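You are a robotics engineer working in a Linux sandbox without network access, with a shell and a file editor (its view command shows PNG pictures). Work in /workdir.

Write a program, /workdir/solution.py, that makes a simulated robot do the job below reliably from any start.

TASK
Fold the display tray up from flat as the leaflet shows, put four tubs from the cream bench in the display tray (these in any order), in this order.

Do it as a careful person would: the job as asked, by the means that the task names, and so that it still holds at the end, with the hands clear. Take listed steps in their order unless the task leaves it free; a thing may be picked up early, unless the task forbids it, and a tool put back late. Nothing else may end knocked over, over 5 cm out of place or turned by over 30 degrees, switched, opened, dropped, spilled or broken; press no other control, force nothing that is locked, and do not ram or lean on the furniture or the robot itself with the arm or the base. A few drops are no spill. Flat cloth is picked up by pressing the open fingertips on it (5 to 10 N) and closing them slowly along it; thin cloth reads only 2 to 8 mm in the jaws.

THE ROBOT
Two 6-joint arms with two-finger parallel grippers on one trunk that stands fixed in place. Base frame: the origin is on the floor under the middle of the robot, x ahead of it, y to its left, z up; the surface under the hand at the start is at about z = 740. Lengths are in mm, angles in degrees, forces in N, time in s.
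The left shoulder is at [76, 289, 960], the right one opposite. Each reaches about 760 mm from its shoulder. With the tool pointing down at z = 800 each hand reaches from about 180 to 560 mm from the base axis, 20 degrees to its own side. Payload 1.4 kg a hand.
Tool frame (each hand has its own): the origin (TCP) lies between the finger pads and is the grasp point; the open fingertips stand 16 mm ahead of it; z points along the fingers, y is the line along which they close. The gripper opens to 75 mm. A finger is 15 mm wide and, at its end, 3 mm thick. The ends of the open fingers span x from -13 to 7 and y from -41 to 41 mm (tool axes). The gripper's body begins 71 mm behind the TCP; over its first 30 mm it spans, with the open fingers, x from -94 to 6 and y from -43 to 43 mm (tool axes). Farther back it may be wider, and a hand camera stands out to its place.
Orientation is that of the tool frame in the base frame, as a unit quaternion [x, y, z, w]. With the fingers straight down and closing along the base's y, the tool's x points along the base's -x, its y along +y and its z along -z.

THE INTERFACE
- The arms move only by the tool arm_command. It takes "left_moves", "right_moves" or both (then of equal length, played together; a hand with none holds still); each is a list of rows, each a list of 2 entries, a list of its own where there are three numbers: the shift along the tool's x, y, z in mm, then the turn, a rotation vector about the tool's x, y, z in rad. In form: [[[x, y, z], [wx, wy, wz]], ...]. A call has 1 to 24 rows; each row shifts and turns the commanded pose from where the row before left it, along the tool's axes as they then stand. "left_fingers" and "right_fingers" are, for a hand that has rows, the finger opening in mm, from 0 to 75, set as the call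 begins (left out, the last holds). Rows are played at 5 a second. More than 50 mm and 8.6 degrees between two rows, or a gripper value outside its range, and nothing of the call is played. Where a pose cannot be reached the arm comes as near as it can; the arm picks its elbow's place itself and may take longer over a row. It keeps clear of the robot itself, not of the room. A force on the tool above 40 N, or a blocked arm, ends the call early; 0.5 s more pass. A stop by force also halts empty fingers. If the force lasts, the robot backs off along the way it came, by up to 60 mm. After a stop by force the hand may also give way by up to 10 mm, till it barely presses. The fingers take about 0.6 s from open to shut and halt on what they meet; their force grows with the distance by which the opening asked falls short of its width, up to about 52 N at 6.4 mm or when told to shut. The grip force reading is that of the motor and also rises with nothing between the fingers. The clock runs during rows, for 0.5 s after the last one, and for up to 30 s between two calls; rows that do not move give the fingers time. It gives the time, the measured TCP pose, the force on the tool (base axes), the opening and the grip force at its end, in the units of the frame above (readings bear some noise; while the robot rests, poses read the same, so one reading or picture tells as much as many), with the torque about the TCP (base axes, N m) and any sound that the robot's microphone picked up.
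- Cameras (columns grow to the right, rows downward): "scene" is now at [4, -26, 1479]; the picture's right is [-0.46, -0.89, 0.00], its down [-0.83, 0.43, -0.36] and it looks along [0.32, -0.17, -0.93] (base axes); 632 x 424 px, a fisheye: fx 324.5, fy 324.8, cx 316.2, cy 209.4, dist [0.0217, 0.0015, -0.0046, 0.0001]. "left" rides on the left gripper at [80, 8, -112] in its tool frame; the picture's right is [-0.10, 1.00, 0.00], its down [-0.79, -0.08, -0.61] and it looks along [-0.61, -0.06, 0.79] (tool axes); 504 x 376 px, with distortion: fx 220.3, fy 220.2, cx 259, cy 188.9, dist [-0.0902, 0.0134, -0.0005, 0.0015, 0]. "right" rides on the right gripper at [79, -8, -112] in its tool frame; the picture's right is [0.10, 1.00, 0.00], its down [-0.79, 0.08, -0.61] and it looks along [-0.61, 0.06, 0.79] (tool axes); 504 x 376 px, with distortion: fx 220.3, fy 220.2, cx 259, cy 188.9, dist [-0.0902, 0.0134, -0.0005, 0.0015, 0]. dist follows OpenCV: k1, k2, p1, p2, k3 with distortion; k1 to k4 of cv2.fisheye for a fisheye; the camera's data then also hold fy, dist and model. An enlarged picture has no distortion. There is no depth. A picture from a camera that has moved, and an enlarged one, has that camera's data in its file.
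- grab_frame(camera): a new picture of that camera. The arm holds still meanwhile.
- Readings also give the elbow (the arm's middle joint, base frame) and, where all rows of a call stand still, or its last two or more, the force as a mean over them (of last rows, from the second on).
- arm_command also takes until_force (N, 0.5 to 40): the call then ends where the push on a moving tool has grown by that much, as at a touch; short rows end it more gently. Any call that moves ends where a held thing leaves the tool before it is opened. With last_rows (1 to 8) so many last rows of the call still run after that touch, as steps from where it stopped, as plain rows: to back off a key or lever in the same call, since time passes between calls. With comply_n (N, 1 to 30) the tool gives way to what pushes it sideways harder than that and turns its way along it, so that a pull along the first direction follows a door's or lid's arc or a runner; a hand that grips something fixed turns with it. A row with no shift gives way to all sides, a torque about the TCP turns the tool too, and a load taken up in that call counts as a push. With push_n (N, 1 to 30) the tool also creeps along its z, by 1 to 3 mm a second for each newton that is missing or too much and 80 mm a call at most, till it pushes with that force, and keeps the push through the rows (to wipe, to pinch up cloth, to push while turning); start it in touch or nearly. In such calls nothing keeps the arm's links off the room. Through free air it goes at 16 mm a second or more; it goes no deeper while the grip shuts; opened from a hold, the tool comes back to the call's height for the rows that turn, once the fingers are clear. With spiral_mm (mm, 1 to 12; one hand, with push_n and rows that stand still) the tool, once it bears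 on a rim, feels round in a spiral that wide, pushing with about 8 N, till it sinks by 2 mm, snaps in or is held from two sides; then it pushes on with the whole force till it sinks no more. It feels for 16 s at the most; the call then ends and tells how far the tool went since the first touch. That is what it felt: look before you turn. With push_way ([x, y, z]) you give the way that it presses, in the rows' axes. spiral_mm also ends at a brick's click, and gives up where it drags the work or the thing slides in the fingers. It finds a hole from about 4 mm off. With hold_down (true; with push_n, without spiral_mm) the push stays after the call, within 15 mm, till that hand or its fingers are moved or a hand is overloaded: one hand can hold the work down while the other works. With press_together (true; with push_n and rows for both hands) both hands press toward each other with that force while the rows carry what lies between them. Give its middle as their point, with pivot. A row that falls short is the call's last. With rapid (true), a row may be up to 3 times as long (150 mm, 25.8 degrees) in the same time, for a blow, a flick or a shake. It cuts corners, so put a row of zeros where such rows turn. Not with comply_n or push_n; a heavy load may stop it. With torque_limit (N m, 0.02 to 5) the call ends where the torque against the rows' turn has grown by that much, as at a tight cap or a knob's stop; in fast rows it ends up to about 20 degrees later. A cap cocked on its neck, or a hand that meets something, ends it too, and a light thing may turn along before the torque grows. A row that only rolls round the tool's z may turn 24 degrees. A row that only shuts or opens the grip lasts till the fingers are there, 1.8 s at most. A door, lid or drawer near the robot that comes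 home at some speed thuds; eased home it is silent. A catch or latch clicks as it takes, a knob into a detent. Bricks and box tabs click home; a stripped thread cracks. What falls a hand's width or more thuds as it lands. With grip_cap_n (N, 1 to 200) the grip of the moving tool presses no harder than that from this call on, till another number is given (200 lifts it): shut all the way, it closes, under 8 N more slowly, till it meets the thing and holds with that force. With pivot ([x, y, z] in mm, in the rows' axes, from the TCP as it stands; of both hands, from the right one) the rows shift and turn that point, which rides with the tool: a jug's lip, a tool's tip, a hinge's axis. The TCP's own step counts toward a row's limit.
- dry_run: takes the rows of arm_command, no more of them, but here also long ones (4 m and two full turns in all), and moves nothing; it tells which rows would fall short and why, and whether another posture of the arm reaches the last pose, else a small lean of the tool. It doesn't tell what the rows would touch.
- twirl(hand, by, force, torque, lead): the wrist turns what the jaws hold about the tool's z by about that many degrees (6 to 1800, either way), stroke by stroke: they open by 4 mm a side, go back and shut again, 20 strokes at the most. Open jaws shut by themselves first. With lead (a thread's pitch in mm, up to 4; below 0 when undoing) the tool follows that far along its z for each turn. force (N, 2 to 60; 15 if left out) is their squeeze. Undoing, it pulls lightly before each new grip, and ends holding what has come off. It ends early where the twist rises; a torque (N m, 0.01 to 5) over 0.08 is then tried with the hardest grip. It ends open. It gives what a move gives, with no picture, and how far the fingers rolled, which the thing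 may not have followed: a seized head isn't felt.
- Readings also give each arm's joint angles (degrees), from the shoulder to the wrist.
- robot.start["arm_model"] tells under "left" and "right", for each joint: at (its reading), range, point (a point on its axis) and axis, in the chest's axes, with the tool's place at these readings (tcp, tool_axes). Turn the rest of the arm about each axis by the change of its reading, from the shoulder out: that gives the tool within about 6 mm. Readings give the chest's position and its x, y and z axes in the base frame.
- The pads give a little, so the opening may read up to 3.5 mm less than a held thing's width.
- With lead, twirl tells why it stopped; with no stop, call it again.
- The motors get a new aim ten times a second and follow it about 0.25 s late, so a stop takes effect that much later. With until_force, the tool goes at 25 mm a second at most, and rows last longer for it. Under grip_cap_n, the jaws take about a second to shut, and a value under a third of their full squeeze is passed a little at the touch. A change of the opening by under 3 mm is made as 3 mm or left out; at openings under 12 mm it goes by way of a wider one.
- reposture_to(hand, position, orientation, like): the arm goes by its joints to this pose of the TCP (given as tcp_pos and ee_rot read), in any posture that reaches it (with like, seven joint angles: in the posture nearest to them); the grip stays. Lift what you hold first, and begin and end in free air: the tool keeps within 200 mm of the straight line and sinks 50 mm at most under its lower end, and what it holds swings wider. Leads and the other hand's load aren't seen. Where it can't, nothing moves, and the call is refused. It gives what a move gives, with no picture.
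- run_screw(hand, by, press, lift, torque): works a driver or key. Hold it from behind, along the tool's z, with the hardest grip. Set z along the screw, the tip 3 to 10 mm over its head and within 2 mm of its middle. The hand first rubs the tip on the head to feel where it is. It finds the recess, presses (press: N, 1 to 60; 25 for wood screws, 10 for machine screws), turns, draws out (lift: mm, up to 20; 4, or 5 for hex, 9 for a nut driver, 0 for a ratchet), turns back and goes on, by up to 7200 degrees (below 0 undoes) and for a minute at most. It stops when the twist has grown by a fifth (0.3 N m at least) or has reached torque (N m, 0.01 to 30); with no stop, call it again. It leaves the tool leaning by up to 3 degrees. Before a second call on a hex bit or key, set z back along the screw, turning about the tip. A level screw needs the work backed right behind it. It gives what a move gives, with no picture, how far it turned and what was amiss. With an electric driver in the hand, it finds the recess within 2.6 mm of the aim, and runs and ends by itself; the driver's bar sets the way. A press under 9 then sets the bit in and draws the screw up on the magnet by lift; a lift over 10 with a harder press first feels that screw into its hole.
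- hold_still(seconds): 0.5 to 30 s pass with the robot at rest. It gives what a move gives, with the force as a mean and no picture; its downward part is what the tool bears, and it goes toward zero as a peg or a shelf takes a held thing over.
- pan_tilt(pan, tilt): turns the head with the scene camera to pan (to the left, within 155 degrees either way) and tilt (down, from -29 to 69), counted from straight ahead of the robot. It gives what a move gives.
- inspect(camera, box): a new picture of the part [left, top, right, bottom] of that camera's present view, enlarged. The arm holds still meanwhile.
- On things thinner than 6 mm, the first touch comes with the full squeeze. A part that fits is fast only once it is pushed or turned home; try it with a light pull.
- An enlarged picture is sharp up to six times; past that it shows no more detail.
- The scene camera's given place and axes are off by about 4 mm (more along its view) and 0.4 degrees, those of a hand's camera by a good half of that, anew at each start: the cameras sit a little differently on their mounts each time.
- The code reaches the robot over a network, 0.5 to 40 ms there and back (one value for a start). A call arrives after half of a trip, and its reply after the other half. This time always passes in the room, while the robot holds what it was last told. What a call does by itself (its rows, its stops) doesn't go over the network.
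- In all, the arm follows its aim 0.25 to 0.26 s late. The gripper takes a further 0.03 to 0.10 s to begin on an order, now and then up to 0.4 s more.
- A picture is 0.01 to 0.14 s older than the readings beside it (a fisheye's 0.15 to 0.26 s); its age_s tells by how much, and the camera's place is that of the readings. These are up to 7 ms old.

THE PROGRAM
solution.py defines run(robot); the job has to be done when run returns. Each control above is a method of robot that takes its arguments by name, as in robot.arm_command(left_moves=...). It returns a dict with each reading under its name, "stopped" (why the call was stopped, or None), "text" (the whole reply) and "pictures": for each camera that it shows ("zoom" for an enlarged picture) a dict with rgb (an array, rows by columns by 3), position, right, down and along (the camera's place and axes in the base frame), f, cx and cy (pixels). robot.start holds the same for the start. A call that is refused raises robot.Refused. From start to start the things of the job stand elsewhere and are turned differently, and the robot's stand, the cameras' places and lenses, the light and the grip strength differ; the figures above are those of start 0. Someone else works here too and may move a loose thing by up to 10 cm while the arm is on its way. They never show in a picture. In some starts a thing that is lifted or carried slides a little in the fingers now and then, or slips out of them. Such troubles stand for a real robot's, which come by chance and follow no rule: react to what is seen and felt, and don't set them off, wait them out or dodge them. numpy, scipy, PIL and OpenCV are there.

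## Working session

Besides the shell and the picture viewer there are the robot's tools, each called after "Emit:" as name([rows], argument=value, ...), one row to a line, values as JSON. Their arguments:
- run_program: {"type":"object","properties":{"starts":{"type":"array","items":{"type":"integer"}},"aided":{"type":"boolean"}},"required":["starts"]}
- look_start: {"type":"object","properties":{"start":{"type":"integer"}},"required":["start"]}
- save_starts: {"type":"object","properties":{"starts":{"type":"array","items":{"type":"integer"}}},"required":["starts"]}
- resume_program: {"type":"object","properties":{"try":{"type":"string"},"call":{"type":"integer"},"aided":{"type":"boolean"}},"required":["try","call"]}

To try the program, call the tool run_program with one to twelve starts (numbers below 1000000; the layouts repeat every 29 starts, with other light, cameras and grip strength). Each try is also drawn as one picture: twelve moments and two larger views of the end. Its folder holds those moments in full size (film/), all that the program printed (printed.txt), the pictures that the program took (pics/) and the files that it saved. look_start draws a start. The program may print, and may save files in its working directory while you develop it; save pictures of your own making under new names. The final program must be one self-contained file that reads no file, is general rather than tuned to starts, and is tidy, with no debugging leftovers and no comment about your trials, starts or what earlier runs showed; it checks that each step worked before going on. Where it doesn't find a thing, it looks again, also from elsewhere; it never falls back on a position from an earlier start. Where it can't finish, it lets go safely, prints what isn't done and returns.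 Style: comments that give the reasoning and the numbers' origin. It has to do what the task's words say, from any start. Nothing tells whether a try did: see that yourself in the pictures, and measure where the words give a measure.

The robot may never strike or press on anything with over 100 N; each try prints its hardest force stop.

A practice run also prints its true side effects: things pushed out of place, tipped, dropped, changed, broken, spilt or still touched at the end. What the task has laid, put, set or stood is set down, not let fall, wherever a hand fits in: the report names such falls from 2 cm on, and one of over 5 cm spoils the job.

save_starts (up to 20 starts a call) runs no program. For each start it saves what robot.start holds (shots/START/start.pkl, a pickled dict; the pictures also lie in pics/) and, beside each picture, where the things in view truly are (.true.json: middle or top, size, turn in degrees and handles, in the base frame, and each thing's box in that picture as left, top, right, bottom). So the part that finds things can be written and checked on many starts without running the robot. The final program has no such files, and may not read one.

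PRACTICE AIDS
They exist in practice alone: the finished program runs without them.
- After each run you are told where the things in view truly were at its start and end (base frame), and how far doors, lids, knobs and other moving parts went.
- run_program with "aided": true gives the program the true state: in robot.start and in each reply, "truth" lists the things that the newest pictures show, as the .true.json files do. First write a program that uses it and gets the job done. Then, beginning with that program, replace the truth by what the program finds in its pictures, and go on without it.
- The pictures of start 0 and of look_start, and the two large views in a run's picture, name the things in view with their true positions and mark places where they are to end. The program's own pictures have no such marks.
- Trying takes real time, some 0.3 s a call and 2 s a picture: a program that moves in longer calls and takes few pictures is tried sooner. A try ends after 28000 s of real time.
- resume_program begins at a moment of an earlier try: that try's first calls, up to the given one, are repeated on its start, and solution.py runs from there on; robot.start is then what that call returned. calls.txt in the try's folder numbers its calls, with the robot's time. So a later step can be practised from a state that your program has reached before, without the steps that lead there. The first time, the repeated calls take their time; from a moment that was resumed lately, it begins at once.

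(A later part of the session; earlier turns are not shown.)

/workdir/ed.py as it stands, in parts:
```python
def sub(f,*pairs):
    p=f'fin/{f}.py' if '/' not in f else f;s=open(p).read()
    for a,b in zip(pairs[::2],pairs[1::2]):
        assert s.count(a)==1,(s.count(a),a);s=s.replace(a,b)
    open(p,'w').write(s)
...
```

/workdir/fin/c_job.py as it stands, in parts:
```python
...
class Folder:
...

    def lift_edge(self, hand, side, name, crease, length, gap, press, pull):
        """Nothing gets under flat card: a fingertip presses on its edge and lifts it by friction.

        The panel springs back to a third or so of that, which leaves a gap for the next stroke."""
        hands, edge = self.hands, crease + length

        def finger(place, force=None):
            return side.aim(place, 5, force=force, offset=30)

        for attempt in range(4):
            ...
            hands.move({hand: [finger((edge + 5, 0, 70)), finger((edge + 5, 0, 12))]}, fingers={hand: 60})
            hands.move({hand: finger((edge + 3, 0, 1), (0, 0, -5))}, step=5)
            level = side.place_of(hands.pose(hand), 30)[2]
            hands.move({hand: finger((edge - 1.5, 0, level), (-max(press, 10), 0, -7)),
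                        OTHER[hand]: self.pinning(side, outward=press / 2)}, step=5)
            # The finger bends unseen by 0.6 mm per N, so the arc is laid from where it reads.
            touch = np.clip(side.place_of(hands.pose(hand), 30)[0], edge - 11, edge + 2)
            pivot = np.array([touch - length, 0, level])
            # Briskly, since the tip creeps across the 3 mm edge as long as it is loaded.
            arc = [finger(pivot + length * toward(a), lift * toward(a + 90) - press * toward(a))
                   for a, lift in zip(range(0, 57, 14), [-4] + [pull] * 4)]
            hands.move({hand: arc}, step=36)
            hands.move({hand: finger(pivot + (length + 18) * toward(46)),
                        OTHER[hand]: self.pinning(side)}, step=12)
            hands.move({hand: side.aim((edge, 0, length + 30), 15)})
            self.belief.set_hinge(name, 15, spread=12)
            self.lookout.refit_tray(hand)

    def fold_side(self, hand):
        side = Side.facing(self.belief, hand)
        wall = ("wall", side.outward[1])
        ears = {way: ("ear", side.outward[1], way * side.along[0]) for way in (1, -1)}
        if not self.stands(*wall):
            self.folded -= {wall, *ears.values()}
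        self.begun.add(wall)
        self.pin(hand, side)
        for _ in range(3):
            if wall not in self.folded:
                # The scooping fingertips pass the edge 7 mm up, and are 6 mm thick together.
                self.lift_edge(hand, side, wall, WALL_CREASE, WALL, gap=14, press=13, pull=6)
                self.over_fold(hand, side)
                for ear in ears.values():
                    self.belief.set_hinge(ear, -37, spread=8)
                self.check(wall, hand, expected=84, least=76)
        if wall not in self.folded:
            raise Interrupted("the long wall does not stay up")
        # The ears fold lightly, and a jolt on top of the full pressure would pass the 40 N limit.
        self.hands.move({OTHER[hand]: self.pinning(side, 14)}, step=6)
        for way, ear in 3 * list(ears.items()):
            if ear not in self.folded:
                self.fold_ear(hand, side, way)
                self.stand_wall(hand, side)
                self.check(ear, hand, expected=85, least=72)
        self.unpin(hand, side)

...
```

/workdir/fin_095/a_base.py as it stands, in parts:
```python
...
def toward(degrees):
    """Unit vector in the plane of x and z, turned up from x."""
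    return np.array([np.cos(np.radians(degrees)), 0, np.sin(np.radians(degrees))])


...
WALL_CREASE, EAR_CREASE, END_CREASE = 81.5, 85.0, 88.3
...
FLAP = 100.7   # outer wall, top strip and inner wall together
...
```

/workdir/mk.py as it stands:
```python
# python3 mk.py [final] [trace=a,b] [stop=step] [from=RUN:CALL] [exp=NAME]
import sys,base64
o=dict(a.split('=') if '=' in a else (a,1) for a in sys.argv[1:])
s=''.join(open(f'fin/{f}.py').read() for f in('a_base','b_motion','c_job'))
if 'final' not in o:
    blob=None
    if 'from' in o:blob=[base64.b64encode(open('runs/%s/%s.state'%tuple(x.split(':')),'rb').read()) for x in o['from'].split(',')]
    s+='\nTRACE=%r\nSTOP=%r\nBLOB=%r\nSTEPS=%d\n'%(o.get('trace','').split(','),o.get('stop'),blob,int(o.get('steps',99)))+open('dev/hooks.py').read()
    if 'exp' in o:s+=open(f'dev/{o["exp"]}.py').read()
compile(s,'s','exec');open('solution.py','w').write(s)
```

View /workdir/runs/103_start40047/film.png

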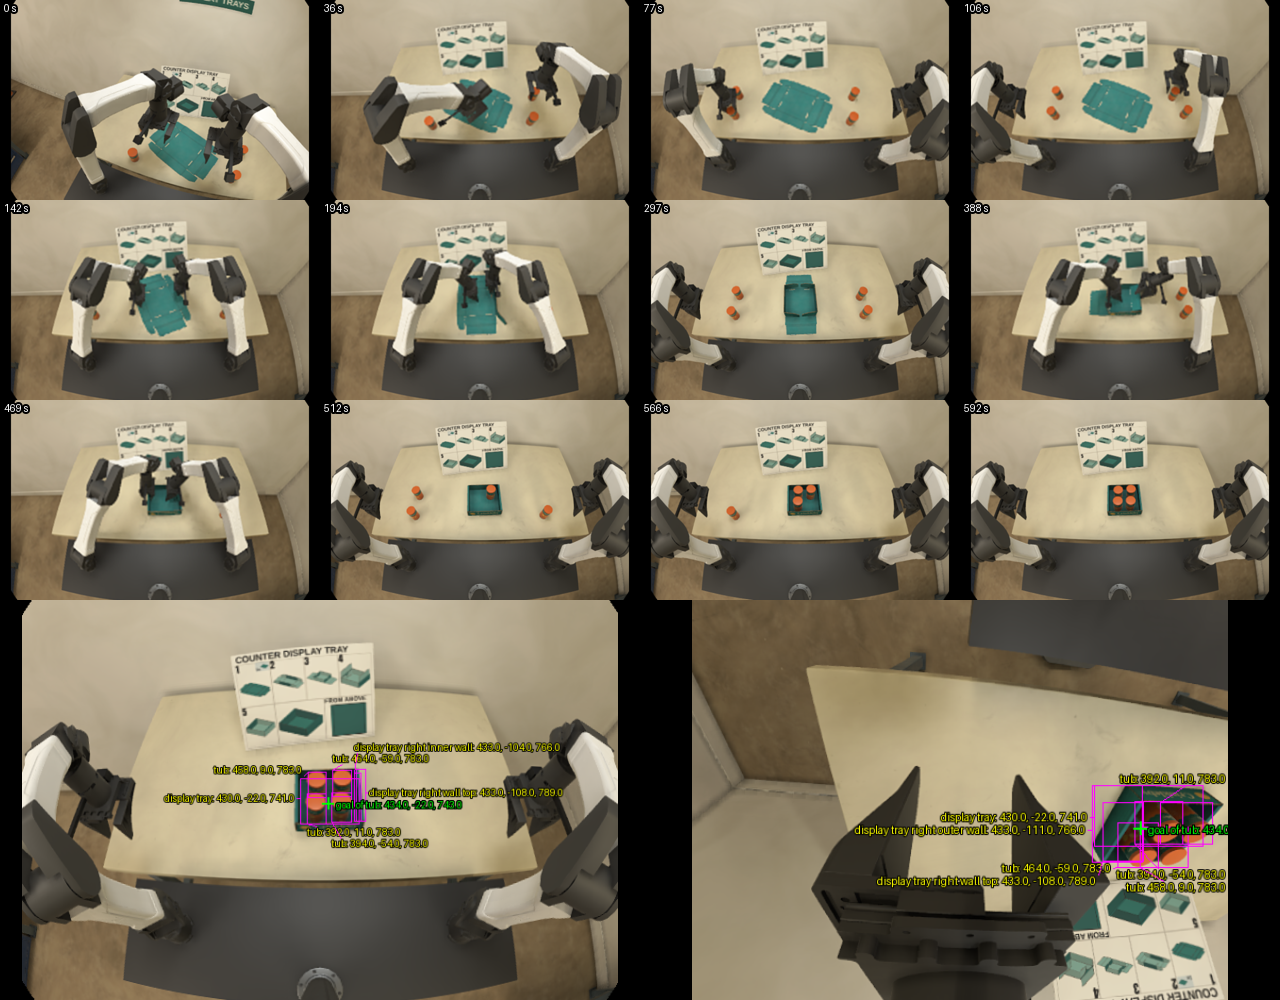

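```bash
cd /workdir && diff fin_095/c_job.py fin/c_job.py; cat l2.py; python3 l2.py 094 095 | grep -v '^    '; sed -n 857,1008p fin/c_job.py
```

```text
429a430
>         self.seated = set()  # ends that have been pressed home
574c575
<         self.hands.move({OTHER[hand]: side.aim((-20, 0, 100), -25)})
---
>         self.hands.move({OTHER[hand]: side.aim((-50, 0, 100), -25)})
600,602c601,603
<             hands.move({hand: [finger(pivot + length * toward(a),
<                                       min(a / 12, 1) * pull * toward(a + 90) - press * toward(a))
<                                for a in np.linspace(0, 56, 9)]}, step=16)
---
>             arc = [finger(pivot + length * toward(a), lift * toward(a + 90) - press * toward(a))
>                    for a, lift in zip(range(0, 57, 14), [-4] + [pull] * 4)]
>             hands.move({hand: arc}, step=36)
710c711
<         end = side.outward[0]
---
>         end, heard = side.outward[0], self.hands.clicks
712,713c713
<         self.pin(hand, side)
<         heard = self.hands.clicks
---
>         self.seated.discard(end)
715,726c715,716
<             if self.belief.hinge("outer", end) > 80:
<                 self.hands.move({hand: [side.aim((84.5, 0, height), 0) for height in (100, 17)]},
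<                                 step=15, fingers={hand: 36})
<             else:
<                 if self.belief.hinge("top", end) < 25:
<                     self.lift_edge(hand, side, ("outer", end), END_CREASE, FLAP, gap=9, press=6, pull=2.5)
<                     self.raise_end(hand, side)
<                     self.bend_end(hand, side)
<                 else:
<                     self.raise_bent_end(hand, side)
<                 self.roll_over(hand, side)
<             self.tuck(hand, side)
---
>             if not self.stands("outer", end):
>                 self.close_end(hand, side, end)
728c718
<             self.tucks[end] += 1
---
>             self.seated.add(end)
730a721,737
> 
>     def close_end(self, hand, side, end):
>         """Goes on from however far the end has been seen to be folded."""
>         self.pin(hand, side)
>         if self.belief.hinge("outer", end) > 80:
>             self.hands.move({hand: [side.aim((84.5, 0, height), 0) for height in (100, 17)]},
>                             step=15, fingers={hand: 36})
>         else:
>             if self.belief.hinge("top", end) < 25:
>                 self.lift_edge(hand, side, ("outer", end), END_CREASE, FLAP, gap=9, press=6, pull=2.5)
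>                 self.raise_end(hand, side)
>                 self.bend_end(hand, side)
>             else:
>                 self.raise_bent_end(hand, side)
>             self.roll_over(hand, side)
>         self.tuck(hand, side)
>         self.tucks[end] += 1
831c838,843
<         """10 N on the fold's inner half seat the tabs; with much more the fingertips slide off.
---
>         """The tabs click a millimetre short of home, where the fold still slopes outward.
> 
>         Turned across it, the flat fingertips (15 mm) span the fold (10 mm). It gives from 12 N
>         on and is level at 18 N, when the outer wall takes the rest."""
>         def over_fold(height, press=0):
>             return side.aim((83, 0, height), 0, force=(0, 0, -press), twist=90)
833d844
<         The fold is only 9 mm wide, so they step inward across it till they sink past it."""
836,844c847,852
<         hands.move({hand: side.aim((87, 0, 80), 0)})
<         for u in (87, 84.5, 82):
<             hands.move({hand: side.aim((u, 0, 59), 0)}, step=12)
<             hands.move({hand: [side.aim((u, 0, WALL + 4), 0, force=(0, 0, -f)) for f in (2, 6, 10, 10)]},
<                        step=4)
<             if u < 87 and side.place_of(hands.pose(hand))[2] < WALL - 1:
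<                 break
<             hands.move({hand: side.aim((u, 0, 59), 0)}, step=12)
<         hands.move({hand: [side.aim((u, 0, 62), 0), side.aim((100, 0, 110), 5)]}, step=15)
---
>         hands.swing({hand: over_fold(110)})
>         hands.move({hand: over_fold(59)}, step=12)
>         hands.move({hand: [over_fold(WALL + 4, press) for press in (2, 6, 10, 14, 18, 18)]}, step=4)
>         if side.place_of(hands.pose(hand))[2] < WALL - 5:  # with nothing under them they sink by 10 mm
>             raise Interrupted("the fingertips missed the fold")
>         hands.move({hand: [over_fold(62), over_fold(110)]}, step=15)
891c899
<         return self.folder.stands("outer", end)
---
>         return self.folder.stands("outer", end) and end in self.folder.seated
import glob,re,sys,numpy as np
rows=[]
for d in sorted(sum([glob.glob('runs/%s_*'%p) for p in sys.argv[1:]],[])):
    L=open(d+'/log.txt').read().split('\n');cur=None;buf=[]
    for l in L:
        if l.startswith('STEP'):
            w=l.split();cur=w[7] if w[6]=='fold_end' else None;buf=[];k=0
        elif cur and 'lift_edge' in l and not l.startswith('!!') and 'SNAP' not in l:
            m=re.match(r'\s*\d+\s+\d+ lift_edge\s+(\w) \[(.*?)\] L \[(.*?)\] e \[(.*?)\] F \[(.*?)\] w (\S+) (\S+)',l)
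            if m and m.group(1)==cur[0]:buf.append([float(x) for g in (2,5) for x in m.group(g).split()]+[float(m.group(7))])
        elif cur and l.startswith('   see') and len(buf)>=6:
            ang=[int(x) for x in re.findall(r'\[([^\]]*)\]',l)[1].split()][6:]
            a=ang[:3] if ang[3]>80 or (ang[0]<80 and abs(ang[0])>abs(ang[3])) else ang[3:]
            rows.append((d[5:],cur,k,a,np.array(buf)));buf=[];k+=1
if __name__=='__main__':
    np.set_printoptions(precision=1,suppress=True,linewidth=200)
    for hand in('right','left'):
        for ok in(True,False):
            R=[r for r in rows if r[1]==hand and r[2]==0 and (r[3][0]>5)==ok]
            if not R:continue
            A=np.array([r[4][:6] for r in R]);print(hand,ok,len(R),'angle',np.mean([r[3] for r in R],0))
            for i in (1,2,3):print('   ',i,A[:,i].mean(0),A[:,i].std(0))
right True 24 angle [18.  0.  0.]
left True 10 angle [17.4  0.2  0.2]
left False 17 angle [ 1.9 -0.1  0. ]
class Job:
    """Chooses each next step from what was last seen."""

    # Tries allowed for each kind of step: some four times as many as it needs.
    TRIES = {"survey": 5, "calibrate": 4, "stand_aside": 16, "drag": 14, "fold_side": 10,
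             "swivel": 6, "fold_end": 10, "stand_in_tray": 16}
    # At the near ears the hand's camera is 232 mm nearer than the tray's middle, and the robot's
    # stand keeps it 188 mm off.
    NEAREST = 420

    def __init__(self, robot):
        chest = np.array(robot.start["chest position"], float)
        arms = {hand: Arm(robot.start["arm_model"][hand], chest) for hand in HANDS}
        self.belief = belief = Belief(arms)
        self.hands = hands = Hands(robot, arms, belief)
        self.lookout = lookout = Lookout(robot, hands, belief)
        self.porter, self.folder = Porter(hands, lookout, belief), Folder(hands, lookout, belief)
        self.site, self.tries = None, Counter()

    def work(self):
        while True:
            name = "survey"
            try:
                self.lookout.survey(self.folder.begun, self.folder.firm)
                step, *details = self.next_step()
                if step is None:
                    return
                name = step.__name__
                self.count(name)
                step(*details)
            except Interrupted as reason:
                print(f"{name} was interrupted: {reason}")
                self.back_off()
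                if name == "survey":
                    self.count(name)

    def count(self, name):
        self.tries[name] += 1
        if self.tries[name] > self.TRIES[name]:
            raise Unfinished(f"{name} did not succeed")

    def end_locked(self, end):
        return self.folder.stands("outer", end) and end in self.folder.seated

    def tray_complete(self):
        return self.end_locked(-1) and self.end_locked(1)

    def side_folded(self, sy):
        return self.folder.stands("wall", sy) and {("ear", sy, -1), ("ear", sy, 1)} <= self.folder.folded

    def next_step(self):
        belief, lookout, folder = self.belief, self.lookout, self.folder
        if self.site is None:
            return (self.calibrate,)
        if self.tray_complete():
            if len(lookout.filled) == 4:
                return (None,)
            return (self.stand_in_tray,)
        for tub in sorted(lookout.tubs, key=lambda tub: norm(tub - belief.centre)):
            if self.room_at(tub[None])[0] < 0:
                return self.stand_aside, tub
        # The long walls face left and right at a yaw of 0, and the ends at 90 degrees.
        sides_done = self.side_folded(-1) and self.side_folded(1)
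        turn = wrap((90 if sides_done else 0) - belief.yaw, 180)
        slack = 1.7 if folder.folded else 1  # once begun, the tray is not shifted for a trifle
        too_near = not sides_done and belief.centre[0] < self.NEAREST
        if too_near or norm(belief.centre - self.site) > 18 * slack or abs(turn) > 7 * slack:
            return folder.swivel if folder.folded else folder.drag, self.site, turn
        for hand in HANDS:
            sx, sy, _ = Side.facing(belief, hand).outward
            if not sides_done and not self.side_folded(sy):
                return folder.fold_side, hand
            if sides_done and not self.end_locked(sx):
                return folder.fold_end, hand

    def calibrate(self):
        self.lookout.calibrate()
        self.site = self.choose_site()

    def choose_site(self):
        """Within the patch where both hands reach all their poses, the place with most room."""
        bench = self.lookout.bench
        places = grid((440, 0), 75, 5)
        places = places[(places[:, 0] >= self.NEAREST + 10) & (places[:, 0] < 475)]
        # The base (88 mm) and the fingers at the flaps' ends (205 mm) need the bench under them.
        room = np.min([bench.to_edge(places) - 88, bench.to_leaflet(places) - 205,
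                       *(bench.to_edge(places + [0, y]) - 10 for y in (-205, 205))], axis=0)
        return places[np.argmax(np.minimum(room, 35) - 0.3 * norm(places - (440, 0)))]

    def room_at(self, places):
        """How far tubs would be from what the turning blank and the folding hands sweep.

        The blank reaches 205 mm from its middle and a hand at its ends 270; to these come a
        tub's radius and some 40 mm for the scatter of the slides."""
        beside = (np.abs(places - self.site) - [150, 335]).max(1)
        return np.minimum(distance_to_segment(places, self.belief.centre, self.site) - 275, beside)

    def stand_aside(self, tub):
        places = grid((400, 0), 520, 10)
        places = places[self.lookout.free_on_bench(places, self.lookout.other_than(tub))
                        & (self.room_at(places) > 15)]
        # Near by, and where a hand reaches it upright (280 to 430 mm from its turret) if possible.
        reach = np.min([norm(places - arm.turret) for arm in self.hands.arms.values()], axis=0)
        cost = norm(places - tub) + 2 * np.maximum(np.abs(reach - 355) - 75, 0)
        goals = []
        for place in places[np.argsort(cost)]:
            if min(norm(place - arm.turret) for arm in self.hands.arms.values()) < 600 and all(
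                    norm(place - goal) > 35 for goal in goals):
                goals.append(place)
        self.porter.carry([(tub, goal) for goal in goals[:40]])

    def stand_in_tray(self):
        """The nearest tub goes first, and the far slots are filled before the near ones."""
        lookout = self.lookout
        if not lookout.tubs:
            raise Interrupted("no other tub is seen standing on the bench")
        tubs = sorted(lookout.tubs, key=lambda place: norm(place - self.belief.centre))
        self.porter.carry([(tub, slot) for tub in tubs for slot in
                           sorted(lookout.free, key=lambda slot: norm(slot - tub) - 1.5 * slot[0])])

    def back_off(self):
        """Lets go of whatever the fingers pinch and draws both hands up out of the work."""
        hands = self.hands
        for hand in sorted(HANDS, key=lambda hand: -hands.opening(hand)):
            for _ in range(3):
                try:
                    if 1 < hands.opening(hand) < 58:
                        hands.grip(hand, 60, rows=2)
                    p, R = hands.pose(hand)
                    if p[2] < BENCH + 130:
                        p = p - 20 * R[:, 2]
                        hands.move({hand: [hands.drawn_in(hand, Aim(place, R))
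                                           for place in (p, on_bench(p[:2], 135))]}, step=15)
                    break
                except Interrupted:
                    continue

    def report(self):
        """What is still to do."""
        left = [f"long wall {i} and its ears" for i, sy in ((1, -1), (2, 1)) if not self.side_folded(sy)]
        left += [f"end wall {i}" for i, end in ((1, -1), (2, 1)) if not self.end_locked(end)]
        return ", ".join(left + [f"{4 - len(self.lookout.filled)} of the tubs"])


def run(robot):
    job = Job(robot)
    try:
        job.work()
        print("Done: the tray is folded and locked, and the four tubs stand in it.")
    except (Unfinished, robot.Refused) as reason:
        job.back_off()
        print(f"Stopped, because {reason}. Not done: {job.report()}.")
```

```bash
cd /workdir && cp -r fin fin_103 && python3 - <<'E'
from ed import *
sub('fin/c_job.py',
'''    def lift_edge(self, hand, side, name, crease, length, gap, press, pull):
''','''    def lift_edge(self, hand, side, name, crease, length, gap, press, pull, stride):
''',
'''            # Briskly, since the tip creeps across the 3 mm edge as long as it is loaded.
            arc = [finger(pivot + length * toward(a), lift * toward(a + 90) - press * toward(a))
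                   for a, lift in zip(range(0, 57, 14), [-4] + [pull] * 4)]
''','''            # The tip creeps across the 3 mm edge as long as it is loaded, so it goes briskly, by
            # stride degrees a row: the harder it presses, the less, lest it jolt the holding hand.
            arc = [finger(pivot + length * toward(a),
                          np.interp(a, (0, stride), (-4, pull)) * toward(a + 90) - press * toward(a))
                   for a in range(0, 57, stride)]
''',
'''gap=14, press=13, pull=6)''','''gap=14, press=13, pull=6, stride=7)''',
'''                self.lift_edge(hand, side, ("outer", end), END_CREASE, FLAP, gap=9, press=6, pull=2.5)
''','''                self.lift_edge(hand, side, ("outer", end), END_CREASE, FLAP,
                               gap=9, press=6, pull=2.5, stride=14)
''')
E
sed -i 's/np.interp(a, (0, stride), (-4, pull))/np.interp(a, (0, 14), (-4, pull))/' fin/c_job.py; diff fin_103/c_job.py fin/c_job.py; awk 'length>110' fin/*.py; sed -n 1,420p fin/a_base.py
```

```text
577c577
<     def lift_edge(self, hand, side, name, crease, length, gap, press, pull):
---
>     def lift_edge(self, hand, side, name, crease, length, gap, press, pull, stride):
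600,602c600,604
<             # Briskly, since the tip creeps across the 3 mm edge as long as it is loaded.
<             arc = [finger(pivot + length * toward(a), lift * toward(a + 90) - press * toward(a))
<                    for a, lift in zip(range(0, 57, 14), [-4] + [pull] * 4)]
---
>             # The tip creeps across the 3 mm edge as long as it is loaded, so it goes briskly, by
>             # stride degrees a row: the harder it presses, the less, lest it jolt the holding hand.
>             arc = [finger(pivot + length * toward(a),
>                           np.interp(a, (0, 14), (-4, pull)) * toward(a + 90) - press * toward(a))
>                    for a in range(0, 57, stride)]
621c623
<                 self.lift_edge(hand, side, wall, WALL_CREASE, WALL, gap=14, press=13, pull=6)
---
>                 self.lift_edge(hand, side, wall, WALL_CREASE, WALL, gap=14, press=13, pull=6, stride=7)
730c732,733
<                 self.lift_edge(hand, side, ("outer", end), END_CREASE, FLAP, gap=9, press=6, pull=2.5)
---
>                 self.lift_edge(hand, side, ("outer", end), END_CREASE, FLAP,
>                                gap=9, press=6, pull=2.5, stride=14)
"""Fold the display tray up from its flat blank, then stand the four tubs in it.

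A crease in this card springs back by 70 degrees or so, so every panel that has to stay up
on its own is first folded far past upright. One hand always pins the base while the other
folds, and both work best on the sides of the tray that face left and right. Hence the plan:

  1. find the blank, and calibrate the arms and cameras against its outline;
  2. stand the tubs aside, out of the way of the blank and the hands;
  3. slide the blank round until its long walls face left and right;
  4. fold up each long wall and fold in its two ears;
  5. swivel the tray by a quarter turn;
  6. raise each end wall, roll it over the ears and press its tabs into their slots;
  7. stand the tubs in the tray, two by two.

After every step the robot looks at the bench and picks the next step from what it sees, so a
step that missed, or a thing that was moved, is simply dealt with again.
Lengths are in mm, forces in N, and angles in degrees unless they are joint or hinge states.
"""
from collections import Counter, namedtuple
from contextlib import contextmanager, suppress

import cv2
import numpy as np
from scipy.ndimage import map_coordinates, maximum_filter1d
from scipy.spatial.transform import Rotation

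BENCH = 740.0
HANDS = ("right", "left")
SIDE = {"left": 1, "right": -1}
OTHER = {"left": "right", "right": "left"}
UP = np.array([0.0, 0.0, 1.0])
DOWN = np.diag([-1.0, 1.0, -1.0])  # fingers down, closing along y, camera toward the robot
TIP = 16.0                         # the fingertips stand this far ahead of the TCP


class Interrupted(Exception):
    """A step cannot go on as planned; the robot backs off and looks again."""


class Slipped(Interrupted):
    """What was between the fingers has left them."""


class Touched(Interrupted):
    """The force on a hand has ended its move."""


class Unfinished(Exception):
    """The job cannot be finished."""


# ---------------------------------------------------------------- geometry

def rot(vector):
    return cv2.Rodrigues(np.array(vector, float))[0]


def rotvec(R):
    return Rotation.from_matrix(R).as_rotvec()


def rot_x(degrees):
    return rot([np.radians(degrees), 0, 0])


def rot_y(degrees):
    return rot([0, np.radians(degrees), 0])


def rot_z(degrees):
    return rot([0, 0, np.radians(degrees)])


def norm(v):
    return np.linalg.norm(v, axis=-1)


def unit(v):
    return np.asarray(v, float) / max(norm(v), 1e-9)


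def toward(degrees):
    """Unit vector in the plane of x and z, turned up from x."""
    return np.array([np.cos(np.radians(degrees)), 0, np.sin(np.radians(degrees))])


def heading(v):
    return np.degrees(np.arctan2(v[1], v[0]))


def wrap(angle, period):
    return (angle + period / 2) % period - period / 2


def degrees_between(A, B):
    return np.degrees(norm(rotvec(A.T @ B)))


def on_bench(xy, height=0.0):
    """The point or points at this height over the bench."""
    xy = np.asarray(xy, float)
    return np.concatenate([xy, np.full(xy.shape[:-1] + (1,), BENCH + height)], -1)


def grid(centre, half, step):
    a = np.arange(-half, half + 1e-6, step)
    return np.stack(np.meshgrid(a, a), -1).reshape(-1, 2) + centre


def distance_to_segment(points, a, b):
    share = np.clip((points - a) @ (b - a) / max(norm(b - a) ** 2, 1e-9), 0, 1)
    return norm(points - a - np.multiply.outer(share, b - a))


def carried_to(offset):
    """Maps a small motion (shift, turn) of one point of a body to that of a point nearby."""
    T = np.eye(6)
    T[:3, 3:] = -np.cross(offset, np.eye(3)).T
    return T


class Arm:
    """Kinematics of one arm: a turret, three parallel pitch joints and a two-axis wrist."""

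    JOINTS = [0, 1, 3, 4, 5, 6]  # the third joint of the model is fixed
    BODY = 205.0                 # a wrist nearer than this to its turret meets the trunk

    def __init__(self, model, chest):
        self.q0 = np.radians(np.array(model["at"])[self.JOINTS])
        self.limits = np.radians(np.array(model["range"])[self.JOINTS])
        self.limits[2, 0] += np.radians(20)  # a straighter elbow has no reach in reserve
        self.points = np.array(model["point"], float)[self.JOINTS] + chest
        self.axes = np.array([unit(a) for a in np.array(model["axis"])[self.JOINTS]])
        self.p0 = np.array(model["tcp"], float) + chest
        U, _, V = np.linalg.svd(np.array(model["tool_axes"], float).T)
        self.R0 = U @ V
        self.turret = self.points[0, :2]
        # The last two axes meet in the wrist point, which moves in the plane of the pitch joints.
        along = np.linalg.lstsq(np.c_[self.axes[4], -self.axes[5]],
                                self.points[5] - self.points[4], rcond=None)[0][0]
        wrist = self.points[4] + along * self.axes[4]
        self.wrist = self.R0.T @ (wrist - self.p0)
        radial = np.cross(self.axes[1], UP)
        self.azimuth = np.arctan2(radial[1], radial[0])
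        plane = [complex((p[:2] - self.turret) @ radial[:2], p[2])
                 for p in (*self.points[1:4], wrist)]
        self.shoulder, self.links = plane[0], np.diff(plane)
        self.pointing = complex(self.R0[:, 2] @ radial, self.R0[2, 2])

    def chain(self, q):
        """The tool's pose, and a point on and the direction of each joint's axis."""
        R, t, points, axes = np.eye(3), np.zeros(3), [], []
        for axis, point, turn in zip(self.axes, self.points, q - self.q0):
            points.append(R @ point + t)
            axes.append(R @ axis)
            R = R @ rot(axis * turn)
            t = points[-1] - R @ point
        return R @ self.p0 + t, R @ self.R0, np.array(points), np.array(axes)

    def pose(self, q):
        return self.chain(q)[:2]

    def jacobian(self, q):
        p, _, points, axes = self.chain(q)
        return np.vstack([np.cross(axes, p - points).T, axes.T])

    def gravity(self, q):
        """Torque (N m) on each joint from rough link masses; only its pattern matters."""
        p, R, points, axes = self.chain(q)
        masses = [(1, 1.4, points[1:3].mean(0)), (2, 1.0, points[2:4].mean(0)),
                  (3, 0.45, points[3:5].mean(0)), (4, 0.4, p + R @ [-44, 0, -160]),
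                  (5, 0.7, p + R @ [-35, 0, -95])]
        torque = np.zeros(6)
        for link, mass, centre in masses:
            moments = np.cross(centre - points, -9.81e-3 * mass * UP)
            torque[:link + 1] += (moments * axes).sum(1)[:link + 1]
        return torque

    def solve(self, p, R):
        """Elbow-up joint angles for a pose, or None beyond the reach."""
        wrist = p + R @ self.wrist
        out = wrist[:2] - self.turret
        azimuth = np.arctan2(out[1], out[0])
        turn = complex(R[:2, 2] @ unit(out), R[2, 2]) / self.pointing
        turn /= max(abs(turn), 1e-9)
        span = complex(norm(out), wrist[2]) - self.links[2] * turn - self.shoulder
        a, b, c = abs(self.links[0]), abs(self.links[1]), abs(span)
        if not abs(a - b) + 20 < c < a + b:
            return None
        upper = a * np.exp(1j * (np.angle(span) + np.arccos((a * a + c * c - b * b) / (2 * a * c))))
        pitch = -np.angle([upper / self.links[0], (span - upper) / self.links[1], turn])
        rest = (rot(UP * (azimuth - self.azimuth)) @ rot(self.axes[1] * pitch[2])).T @ R

        def about(axis, v, w):
            return np.arctan2(axis @ np.cross(v, w), v @ w - (axis @ v) * (axis @ w))

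        fifth = about(self.axes[4], self.R0[:, 2], rest[:, 2])
        sixth = about(self.axes[5], self.R0[:, 0], rot(-self.axes[4] * fifth) @ rest[:, 0])
        q = self.q0 + [(azimuth - self.azimuth) * np.sign(self.axes[0, 2]),
                       *np.diff(pitch, prepend=0), fifth, sixth]
        middle = self.limits.mean(1)
        return middle + wrap(q - middle, 2 * np.pi)

    def slack(self, p, R):
        """Degrees left to the nearest joint limit; 3 mm to the trunk count as one degree."""
        q = self.solve(p, R)
        if q is None:
            return -99.0
        joints = np.degrees(np.minimum(q - self.limits[:, 0], self.limits[:, 1] - q)).min()
        return min(joints, (norm((p + R @ self.wrist)[:2] - self.turret) - self.BODY) / 3)


# ---------------------------------------------------------------- pictures

# Axes (right, down, along) and place of each hand's camera in its tool frame.
MOUNT = {h: np.c_[unit([-0.1 * g, 0.995, 0]), unit([-0.786, -0.08 * g, -0.613]),
                  unit([-0.61, -0.063 * g, 0.79])] for h, g in SIDE.items()}
MOUNT_PLACE = {h: np.array([79.5, 8.0 * g, -112.0]) for h, g in SIDE.items()}


def project(pic, points):
    """Base-frame points to pixels, for pinhole, radially distorted and fisheye cameras."""
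    d = np.asarray(points, float) - pic["position"]
    z = np.maximum(d @ pic["along"], 1e-3)
    x, y = d @ pic["right"] / z, d @ pic["down"] / z
    r2 = x * x + y * y
    if pic.get("model") == "fisheye":
        r = np.sqrt(r2) + 1e-12
        t = np.arctan(r)
        scale = t * np.polyval([*pic["dist"][::-1], 1], t * t) / r
        x, y = x * scale, y * scale
    elif pic.get("model") == "radial":
        k1, k2, p1, p2, k3 = pic["dist"]
        scale = 1 + r2 * (k1 + r2 * (k2 + r2 * k3))
        x, y = (x * scale + 2 * p1 * x * y + p2 * (r2 + 2 * x * x),
                y * scale + p1 * (r2 + 2 * y * y) + 2 * p2 * x * y)
    return np.stack([x * pic["f"] + pic["cx"], y * pic.get("fy", pic["f"]) + pic["cy"]], -1)


def in_view(pic, points):
    """Within 60 degrees of the camera's axis, where its lens model holds."""
    d = points - pic["position"]
    return d @ pic["along"] > 0.5 * norm(d)


def sample(image, pixels, outside=0.0, order=1):
    return map_coordinates(image, [pixels[..., 1], pixels[..., 0]], order=order, cval=outside)


def displaced(pic, error):
    """The picture with its camera shifted and turned by this error."""
    R = rot(error[3:])
    return {**pic, "position": pic["position"] + error[:3],
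            **{axis: R @ pic[axis] for axis in ("right", "down", "along")}}


def tealness(rgb):
    """Above 0.1 on the card's faces; near or below 0 on its cut edges, the bench and the arms."""
    f = cv2.GaussianBlur(rgb.astype("f4"), (0, 0), 0.7)
    return ((f[..., 1] + f[..., 2]) / 2 - f[..., 0]) / (f.sum(-1) + 30)


def redness(rgb):
    """0.2 on a tub's orange and 0.15 in its glare; 0 on the cream bench and below that on teal."""
    r, g, b = cv2.split(cv2.GaussianBlur(rgb.astype("f4"), (0, 0), 0.6))
    # A bright picture clips the red. In this orange it stands 1.8 times as far over the green
    # as the green over the blue; a bench that is bright enough to clip has 185 or more in blue.
    r = r + (r > 245) * np.clip((185 - b) / 50, 0, 1) * np.maximum(g + 1.8 * (g - b) - r, 0)
    return (r - g) / (r + g + b + 30)


def orangeness(rgb):
    """1 on a tub's orange, 0 on the bench, the brown floor and the tan edges of the card."""
    return np.clip((redness(rgb) - 0.09) / 0.08, 0, 1)


class TopView:
    """The scene picture laid on the bench's plane, x down the rows and y along them."""

    CELL = 4.0
    CORNER = np.array([40.0, -640.0])
    SHAPE = (225, 320)  # 900 by 1280 mm: all that the hands can reach

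    def __init__(self, pic):
        self.eye = pic["position"]
        self.places = np.moveaxis(np.indices(self.SHAPE), 0, -1) * self.CELL + self.CORNER
        pixels = project(pic, on_bench(self.places)).astype("f4")
        self.rgb = cv2.remap(pic["rgb"], pixels[..., 0], pixels[..., 1], cv2.INTER_LINEAR)
        # Closing the gaps of up to 24 mm takes in cut edges, slots and deep shade.
        teal = (tealness(self.rgb) > 0.09).astype("u1")
        self.teal = cv2.morphologyEx(teal, cv2.MORPH_CLOSE, disc(3)) > 0

    def cells(self, xy):
        return (np.asarray(xy) - self.CORNER)[..., ::-1] / self.CELL

    def cover(self, bodies):
        """The cells that these convex bodies hide from the camera."""
        mask = np.zeros(self.SHAPE, "u1")
        for points in bodies:
            d = points - self.eye
            shadow = self.eye[:2] + d[:, :2] * (BENCH - self.eye[2]) / d[:, 2:]
            fill_hull(mask, self.cells(shadow))
        return mask


def fill_hull(mask, pixels):
    cv2.fillConvexPoly(mask, cv2.convexHull(np.round(pixels * 8).astype("i4")), 1, shift=3)


def disc(radius):
    return cv2.getStructuringElement(cv2.MORPH_ELLIPSE, (2 * radius + 1,) * 2)


class BenchMap:
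    """How far each place is from the bench's edge, and from the leaflet that stands on it."""

    def __init__(self, view, blank):
        self.view = view
        rgb = cv2.GaussianBlur(view.rgb.astype("f4"), (0, 0), 1)
        things = cv2.dilate(blank | (orangeness(view.rgb) > 0.3), disc(4)) > 0
        # Most of a ring round the blank is bench. Shade and the lens darken it by up to a
        # quarter but keep its hue; the floor is darker still and the walls differ in hue.
        ring = (cv2.dilate(blank, disc(20)) > 0) & ~things
        ratio = rgb / np.median(rgb[ring], axis=0)
        level = ratio.mean(-1)
        alike = (level > 0.74) & (np.ptp(ratio, axis=-1) < 0.13 * level)
        alike = cv2.morphologyEx(alike.astype("u1"), cv2.MORPH_OPEN, disc(3))
        labels = cv2.connectedComponents(alike | things)[1]
        own = labels == np.bincount(labels[blank > 0]).argmax()
        # The bench is convex, which cuts off a part of the blank that overhangs its edge.
        hull = np.zeros_like(alike)
        fill_hull(hull, np.argwhere(own & (alike > 0))[:, ::-1])
        bench = hull & cv2.morphologyEx(own.astype("u1"), cv2.MORPH_CLOSE, disc(6))
        # The leaflet stands beyond the blank. It shows by its teal drawings, some of them pale,
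        # which lie within 60 mm of each other and have a margin of 30 mm round them.
        drawings = (tealness(view.rgb) > 0.03) & (cv2.dilate(blank, disc(6)) == 0)
        drawings &= view.places[..., 0] > view.places[blank > 0, 0].mean()
        drawings = cv2.morphologyEx(drawings.astype("u1"), cv2.MORPH_OPEN, disc(2))
        groups = cv2.connectedComponents(cv2.dilate(drawings, disc(8)))[1] * drawings
        leaflet = np.zeros_like(alike)
        if groups[view.teal].any():
            boldest = 1 + np.bincount(groups[view.teal])[1:].argmax()
            fill_hull(leaflet, np.argwhere(groups == boldest)[:, ::-1])
        self.leaflet = np.minimum(self.depth(1 - leaflet), 1000) - 30
        bench |= hull & (self.leaflet < 30)
        self.edge = self.depth(bench) - self.depth(1 - bench)

    def depth(self, mask):
        return cv2.distanceTransform(mask, cv2.DIST_L2, 5) * self.view.CELL

    def to_edge(self, xy):
        return sample(self.edge, self.view.cells(xy), -100)

    def to_leaflet(self, xy):
        return sample(self.leaflet, self.view.cells(xy), -100)


# ---------------------------------------------------------------- the tubs

TUB_RADIUS, TUB_HEIGHT = 24.5, 80.0


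def tub_rings(pic, orange, places):
    """A function that gives the orange share of a ring round an upright tub at each place.

    The ring's angles count from the tub's far side, as seen from the camera."""
    away = places - pic["position"][:2]
    azimuth = np.arctan2(away[:, 1], away[:, 0])[:, None]

    def ring(radius, height, angles):
        a = azimuth + np.radians(angles)
        points = on_bench(places[:, None] + radius * np.stack([np.cos(a), np.sin(a)], -1), height)
        # What lies outside the picture speaks neither for nor against a tub.
        return np.where(in_view(pic, points), sample(orange, project(pic, points), 0.3), 0.3).mean(1)

    return ring


def tub_fit(pic, orange, places, margin):
    """Near 1 where orange ends at the lid's far rim and at the near side of the foot."""
    ring = tub_rings(pic, orange, places)
    far, near = np.arange(-90, 91, 15), np.arange(120, 241, 15)
    lid = ring(TUB_RADIUS - margin, TUB_HEIGHT, far) - ring(TUB_RADIUS + margin, TUB_HEIGHT, far)
    foot = ring(TUB_RADIUS - margin, 14, near) - ring(TUB_RADIUS + margin, 0, near)
    inside = np.minimum(ring(TUB_RADIUS / 2, TUB_HEIGHT, np.arange(0, 360, 45)),
                        ring(TUB_RADIUS - margin, TUB_HEIGHT, near))
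    return 0.55 * lid + 0.25 * foot + 0.2 * inside


def find_tubs(pic, centre, half):
    """Places of the upright tubs within a square."""
    orange = orangeness(pic["rgb"])
    places = grid(centre, half, 4)
    places = places[sample(orange, project(pic, on_bench(places, TUB_HEIGHT))) > 0.2]
    fit = tub_fit(pic, orange, places, 4.5) if len(places) else np.zeros(1)
    tubs = []
    while fit.max() > 0.55:
        rough = places[fit.argmax()]
        near = grid(rough, 5, 0.5)
        fine = tub_fit(pic, orange, near, 2.5)
        tub = np.average(near, axis=0, weights=np.maximum(fine - fine.max() + 0.03, 0))
        # Two tubs that overlap in the picture feign a third, which has no orange of its own.
        core = np.vstack([on_bench(grid(tub, 12, 6), z) for z in (15, TUB_HEIGHT)])
        if stray_orange(pic, core, tubs):
            tubs.append(tub)
        fit[norm(places - rough) < 42] = 0
    return tubs


def find_lids(pic, centre):
    """Places of the upright tubs in the tray, whose walls hide their feet.

    A lid is a disc that is reddish all over, and the label has a teal band 15 mm below it."""
    places, top = grid(centre, 80, 2), TUB_HEIGHT + CARD
    ring = tub_rings(pic, (redness(pic["rgb"]) > 0.06).astype("f4"), places)
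    fit = np.min([ring(radius, top, np.arange(0, 360, 15)) for radius in (7, 14, 21)], axis=0)
    fit -= 0.5 * ring(TUB_RADIUS, top - 15, np.arange(130, 231, 10))
    lids = []
    while fit.max() > 0.8:
        near = norm(places - places[fit.argmax()]) < 42
```

```bash
cd /workdir && python3 mk.py final && python3 -m pyflakes solution.py; grep -n "open(\|truth\|pickle\|import " solution.py; wc solution.py; md5sum solution.py
```

```text
19:from collections import Counter, namedtuple
20:from contextlib import contextmanager, suppress
22:import cv2
23:import numpy as np
24:from scipy.ndimage import map_coordinates, maximum_filter1d
25:from scipy.spatial.transform import Rotation
  2022  12766 100201 solution.py
1e588cf5af92b3e44cd844c63f899ac5  solution.py
python3.13: No module named pyflakes
```

Emit:
run_program(starts=[50001,50002,50003,50004,50005,50006,50007,50008,50009,50010,50011,50012])

```text
start 50001: the program ran to its end; ended at 645 s after 413 calls; force stops 0; side effects: none; picture: runs/104_start50001/film.png
truly, at the start (base frame, mm): display tray middle [507.0, -121.0, 741.0], turned 35.0 degrees; tub middle [538.0, 133.0, 780.0], turned -118.0 degrees; display tray inside top [504.0, -118.0, 743.0], turned 35.0 degrees; tub middle [652.0, 157.0, 780.0], turned -66.0 degrees; tub middle [528.0, -379.0, 780.0], turned -60.0 degrees; tub middle [403.0, -378.0, 780.0], turned -79.0 degrees; display tray left inner wall middle [371.0, -218.0, 741.0], turned to 0.0 degrees (shut 90.0, open 0.0); display tray left front ear middle [468.0, -277.0, 741.0], turned to 0.0 degrees (shut 90.0, open 0.0); display tray left wall top middle [393.0, -202.0, 741.0], turned to 0.0 degrees (shut 90.0, open 0.0); display tray left outer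 wall middle [415.0, -186.0, 741.0], turned to 0.0 degrees (shut 90.0, open 0.0)
truly, at the end (base frame, mm): display tray middle [446.0, 0.0, 741.0], turned 91.0 degrees; tub middle [403.0, 31.0, 783.0], turned 23.0 degrees; display tray inside top [442.0, 0.0, 743.0], turned 91.0 degrees; tub middle [474.0, -29.0, 783.0], turned -139.0 degrees; tub middle [472.0, 42.0, 783.0], turned -84.0 degrees; tub middle [405.0, -35.0, 783.0], turned -58.0 degrees; display tray left back ear middle [403.0, -86.0, 765.0], turned to 89.7 degrees (shut 90.0, open 0.0); display tray left wall top middle [448.0, -85.0, 790.0], turned to 90.2 degrees (shut 90.0, open 0.0); display tray right back ear middle [400.0, 84.0, 765.0], turned to 89.7 degrees (shut 90.0, open 0.0); display tray left outer wall middle [448.0, -89.0, 766.0], turned to 89.4 degrees (shut 90.0, open 0.0)
truly, parts that move: display tray left inner wall turns from 90 (shut) to 0 (open) degrees: 0 at the start, -1.5 to 112 on the way, 89 at the end; display tray left front ear turns from 90 (shut) to 0 (open) degrees: 0 at the start, -78.5 to 160.5 on the way, 89.6 at the end; display tray left wall top turns from 90 (shut) to 0 (open) degrees: 0 at the start, -1.1 to 99.8 on the way, 90.2 at the end; display tray left outer wall turns from 90 (shut) to 0 (open) degrees: 0 at the start, 0 to 90.8 on the way, 89.4 at the end; display tray left back ear turns from 90 (shut) to 0 (open) degrees: 0 at the start, -78.3 to 159.7 on the way, 89.7 at the end; display tray front wall turns from 90 (shut) to 0 (open) degrees: 0 at the start, -0.1 to 161.1 on the way, 89.3 at the end; display tray back wall turns from 90 (shut) to 0 (open) degrees: 0 at the start, -0.1 to 161.1 on the way, 89.3 at the end; display tray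 right outer wall turns from 90 (shut) to 0 (open) degrees: 0 at the start, 0 to 90.5 on the way, 89.4 at the end
fold_end was interrupted: a pose is out of reach
Done: the tray is folded and locked, and the four tubs stand in it.

start 50002: the program ran to its end; ended at 565 s after 358 calls; force stops 0; side effects: none; picture: runs/104_start50002/film.png
truly, at the start (base frame, mm): display tray middle [471.0, 30.0, 741.0], turned 46.0 degrees; tub middle [341.0, 298.0, 780.0], turned -59.0 degrees; display tray inside top [468.0, 32.0, 743.0], turned 46.0 degrees; tub middle [386.0, 432.0, 780.0], turned -119.0 degrees; tub middle [509.0, -194.0, 780.0], turned -106.0 degrees; tub middle [378.0, -226.0, 780.0], turned -89.0 degrees; display tray left inner wall middle [355.0, -90.0, 741.0], turned to 0.0 degrees (shut 90.0, open 0.0); display tray left back ear middle [312.0, 15.0, 741.0], turned to 0.0 degrees (shut 90.0, open 0.0); display tray left wall top middle [374.0, -71.0, 741.0], turned to 0.0 degrees (shut 90.0, open 0.0); display tray left outer wall middle [393.0, -51.0, 741.0], turned to 0.0 degrees (shut 90.0, open 0.0); display tray back wall middle [395.0, 103.0, 741.0], turned to 0.0 degrees (shut 90.0, open 0.0); display tray left front ear middle [461.0, -130.0, 741.0], turned to 0.0 degrees (shut 90.0, open 0.0); display tray right back ear middle [481.0, 190.0, 741.0], turned to 0.0 degrees (shut 90.0, open 0.0); display tray front wall middle [547.0, -44.0, 741.0], turned to 0.0 degrees (shut 90.0, open 0.0); display tray right outer wall middle [550.0, 110.0, 741.0], turned to 0.0 degrees (shut 90.0, open 0.0); display tray right wall top middle [569.0, 130.0, 741.0], turned to 0.0 degrees (shut 90.0, open 0.0)
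truly, at the end (base frame, mm): display tray middle [452.0, -10.0, 741.0], turned 90.0 degrees; tub middle [482.0, -50.0, 783.0], turned -78.0 degrees; display tray inside top [448.0, -10.0, 743.0], turned 90.0 degrees; tub middle [481.0, 20.0, 783.0], turned -55.0 degrees; tub middle [413.0, 27.0, 783.0], turned -68.0 degrees; tub middle [410.0, -41.0, 783.0], turned -168.0 degrees; display tray left back ear middle [407.0, -95.0, 765.0], turned to 89.7 degrees (shut 90.0, open 0.0); display tray left wall top middle [453.0, -95.0, 789.0], turned to 92.6 degrees (shut 90.0, open 0.0); display tray right back ear middle [406.0, 75.0, 765.0], turned to 89.7 degrees (shut 90.0, open 0.0); display tray left outer wall middle [453.0, -99.0, 766.0], turned to 89.4 degrees (shut 90.0, open 0.0); display tray right wall top middle [452.0, 75.0, 789.0], turned to 92.9 degrees (shut 90.0, open 0.0)
truly, parts that move: display tray left inner wall turns from 90 (shut) to 0 (open) degrees: 0 at the start, 0 to 111.4 on the way, 86.6 at the end; display tray left back ear turns from 90 (shut) to 0 (open) degrees: 0 at the start, -77.9 to 160.6 on the way, 89.7 at the end; display tray left wall top turns from 90 (shut) to 0 (open) degrees: 0 at the start, 0 to 99.2 on the way, 92.6 at the end; display tray left outer wall turns from 90 (shut) to 0 (open) degrees: 0 at the start, 0 to 92.4 on the way, 89.4 at the end; display tray back wall turns from 90 (shut) to 0 (open) degrees: 0 at the start, -0.1 to 160.9 on the way, 89.3 at the end; display tray left front ear turns from 90 (shut) to 0 (open) degrees: 0 at the start, -77.1 to 161.1 on the way, 89.6 at the end; display tray right back ear turns from 90 (shut) to 0 (open) degrees: 0 at the start, -76.5 to 159.1 on the way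, 89.7 at the end; display tray front wall turns from 90 (shut) to 0 (open) degrees: 0 at the start, -0.1 to 160.7 on the way, 89.3 at the end
Done: the tray is folded and locked, and the four tubs stand in it.

start 50003: the program ran to its end; ended at 590 s after 379 calls; force stops 0; side effects: none; picture: runs/104_start50003/film.png
truly, at the start (base frame, mm): display tray middle [474.0, -37.0, 741.0], turned -108.0 degrees; tub middle [435.0, 224.0, 780.0], turned -76.0 degrees; display tray inside top [478.0, -38.0, 743.0], turned -108.0 degrees; tub middle [410.0, -429.0, 780.0], turned -62.0 degrees; tub middle [539.0, 232.0, 780.0], turned -116.0 degrees; tub middle [403.0, -329.0, 780.0], turned -96.0 degrees; display tray right front ear middle [337.0, -120.0, 741.0], turned to 0.0 degrees (shut 90.0, open 0.0); display tray right inner wall middle [422.0, -195.0, 741.0], turned to 0.0 degrees (shut 90.0, open 0.0); display tray right wall top middle [431.0, -170.0, 741.0], turned to 0.0 degrees (shut 90.0, open 0.0); display tray right outer wall middle [439.0, -144.0, 741.0], turned to 0.0 degrees (shut 90.0, open 0.0); display tray front wall middle [374.0, -4.0, 741.0], turned to 0.0 degrees (shut 90.0, open 0.0); display tray right back ear middle [536.0, -185.0, 741.0], turned to 0.0 degrees (shut 90.0, open 0.0); display tray left front ear middle [413.0, 111.0, 741.0], turned to 0.0 degrees (shut 90.0, open 0.0); display tray back wall middle [575.0, -70.0, 741.0], turned to 0.0 degrees (shut 90.0, open 0.0); display tray left outer wall middle [510.0, 70.0, 741.0], turned to 0.0 degrees (shut 90.0, open 0.0); display tray left wall top middle [518.0, 96.0, 741.0], turned to 0.0 degrees (shut 90.0, open 0.0)
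truly, at the end (base frame, mm): display tray middle [437.0, -5.0, 741.0], turned -88.0 degrees; tub middle [469.0, 36.0, 783.0], turned -145.0 degrees; display tray inside top [441.0, -5.0, 743.0], turned -88.0 degrees; tub middle [399.0, 30.0, 783.0], turned -157.0 degrees; tub middle [471.0, -41.0, 783.0], turned -60.0 degrees; tub middle [406.0, -41.0, 783.0], turned -35.0 degrees; display tray right front ear middle [395.0, -91.0, 765.0], turned to 89.7 degrees (shut 90.0, open 0.0); display tray right wall top middle [440.0, -90.0, 790.0], turned to 90.4 degrees (shut 90.0, open 0.0); display tray left front ear middle [389.0, 79.0, 765.0], turned to 89.7 degrees (shut 90.0, open 0.0)
truly, parts that move: display tray right front ear turns from 90 (shut) to 0 (open) degrees: 0 at the start, -78.7 to 160.2 on the way, 89.7 at the end; display tray right inner wall turns from 90 (shut) to 0 (open) degrees: 0 at the start, 0 to 111.1 on the way, 88.7 at the end; display tray right wall top turns from 90 (shut) to 0 (open) degrees: 0 at the start, 0 to 99.7 on the way, 90.4 at the end; display tray right outer wall turns from 90 (shut) to 0 (open) degrees: 0 at the start, 0 to 92.4 on the way, 89.4 at the end; display tray front wall turns from 90 (shut) to 0 (open) degrees: 0 at the start, -0.1 to 161.2 on the way, 89.3 at the end; display tray right back ear turns from 90 (shut) to 0 (open) degrees: 0 at the start, -78 to 159.9 on the way, 89.6 at the end; display tray left front ear turns from 90 (shut) to 0 (open) degrees: 0 at the start, -78.7 to 164.8 on the way, 89.7 at the end; display tray back wall turns from 90 (shut) to 0 (open) degrees: 0 at the start, -0.1 to 161.1 on the way, 89.3 at the end
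Done: the tray is folded and locked, and the four tubs stand in it.

start 50004: the program ran to its end; ended at 598 s after 386 calls; force stops 0; side effects: none; picture: runs/104_start50004/film.png
truly, at the start (base frame, mm): display tray middle [368.0, -29.0, 741.0], turned -99.0 degrees; tub middle [289.0, -279.0, 780.0], turned -121.0 degrees; display tray inside top [371.0, -30.0, 743.0], turned -99.0 degrees; tub middle [495.0, -346.0, 780.0], turned -50.0 degrees; tub middle [410.0, 278.0, 780.0], turned -86.0 degrees; tub middle [298.0, 280.0, 780.0], turned -54.0 degrees; display tray right inner wall middle [342.0, -194.0, 741.0], turned to 0.0 degrees (shut 90.0, open 0.0); display tray right wall top middle [346.0, -167.0, 741.0], turned to 0.0 degrees (shut 90.0, open 0.0); display tray left front ear middle [283.0, 107.0, 741.0], turned to 0.0 degrees (shut 90.0, open 0.0); display tray right outer wall middle [350.0, -140.0, 741.0], turned to 0.0 degrees (shut 90.0, open 0.0); display tray left outer wall middle [385.0, 82.0, 741.0], turned to 0.0 degrees (shut 90.0, open 0.0); display tray left wall top middle [389.0, 109.0, 741.0], turned to 0.0 degrees (shut 90.0, open 0.0); display tray left inner wall middle [393.0, 136.0, 741.0], turned to 0.0 degrees (shut 90.0, open 0.0); display tray right back ear middle [452.0, -165.0, 741.0], turned to 0.0 degrees (shut 90.0, open 0.0); display tray right front ear middle [246.0, -133.0, 741.0], turned to 0.0 degrees (shut 90.0, open 0.0); display tray front wall middle [263.0, -13.0, 741.0], turned to 0.0 degrees (shut 90.0, open 0.0)
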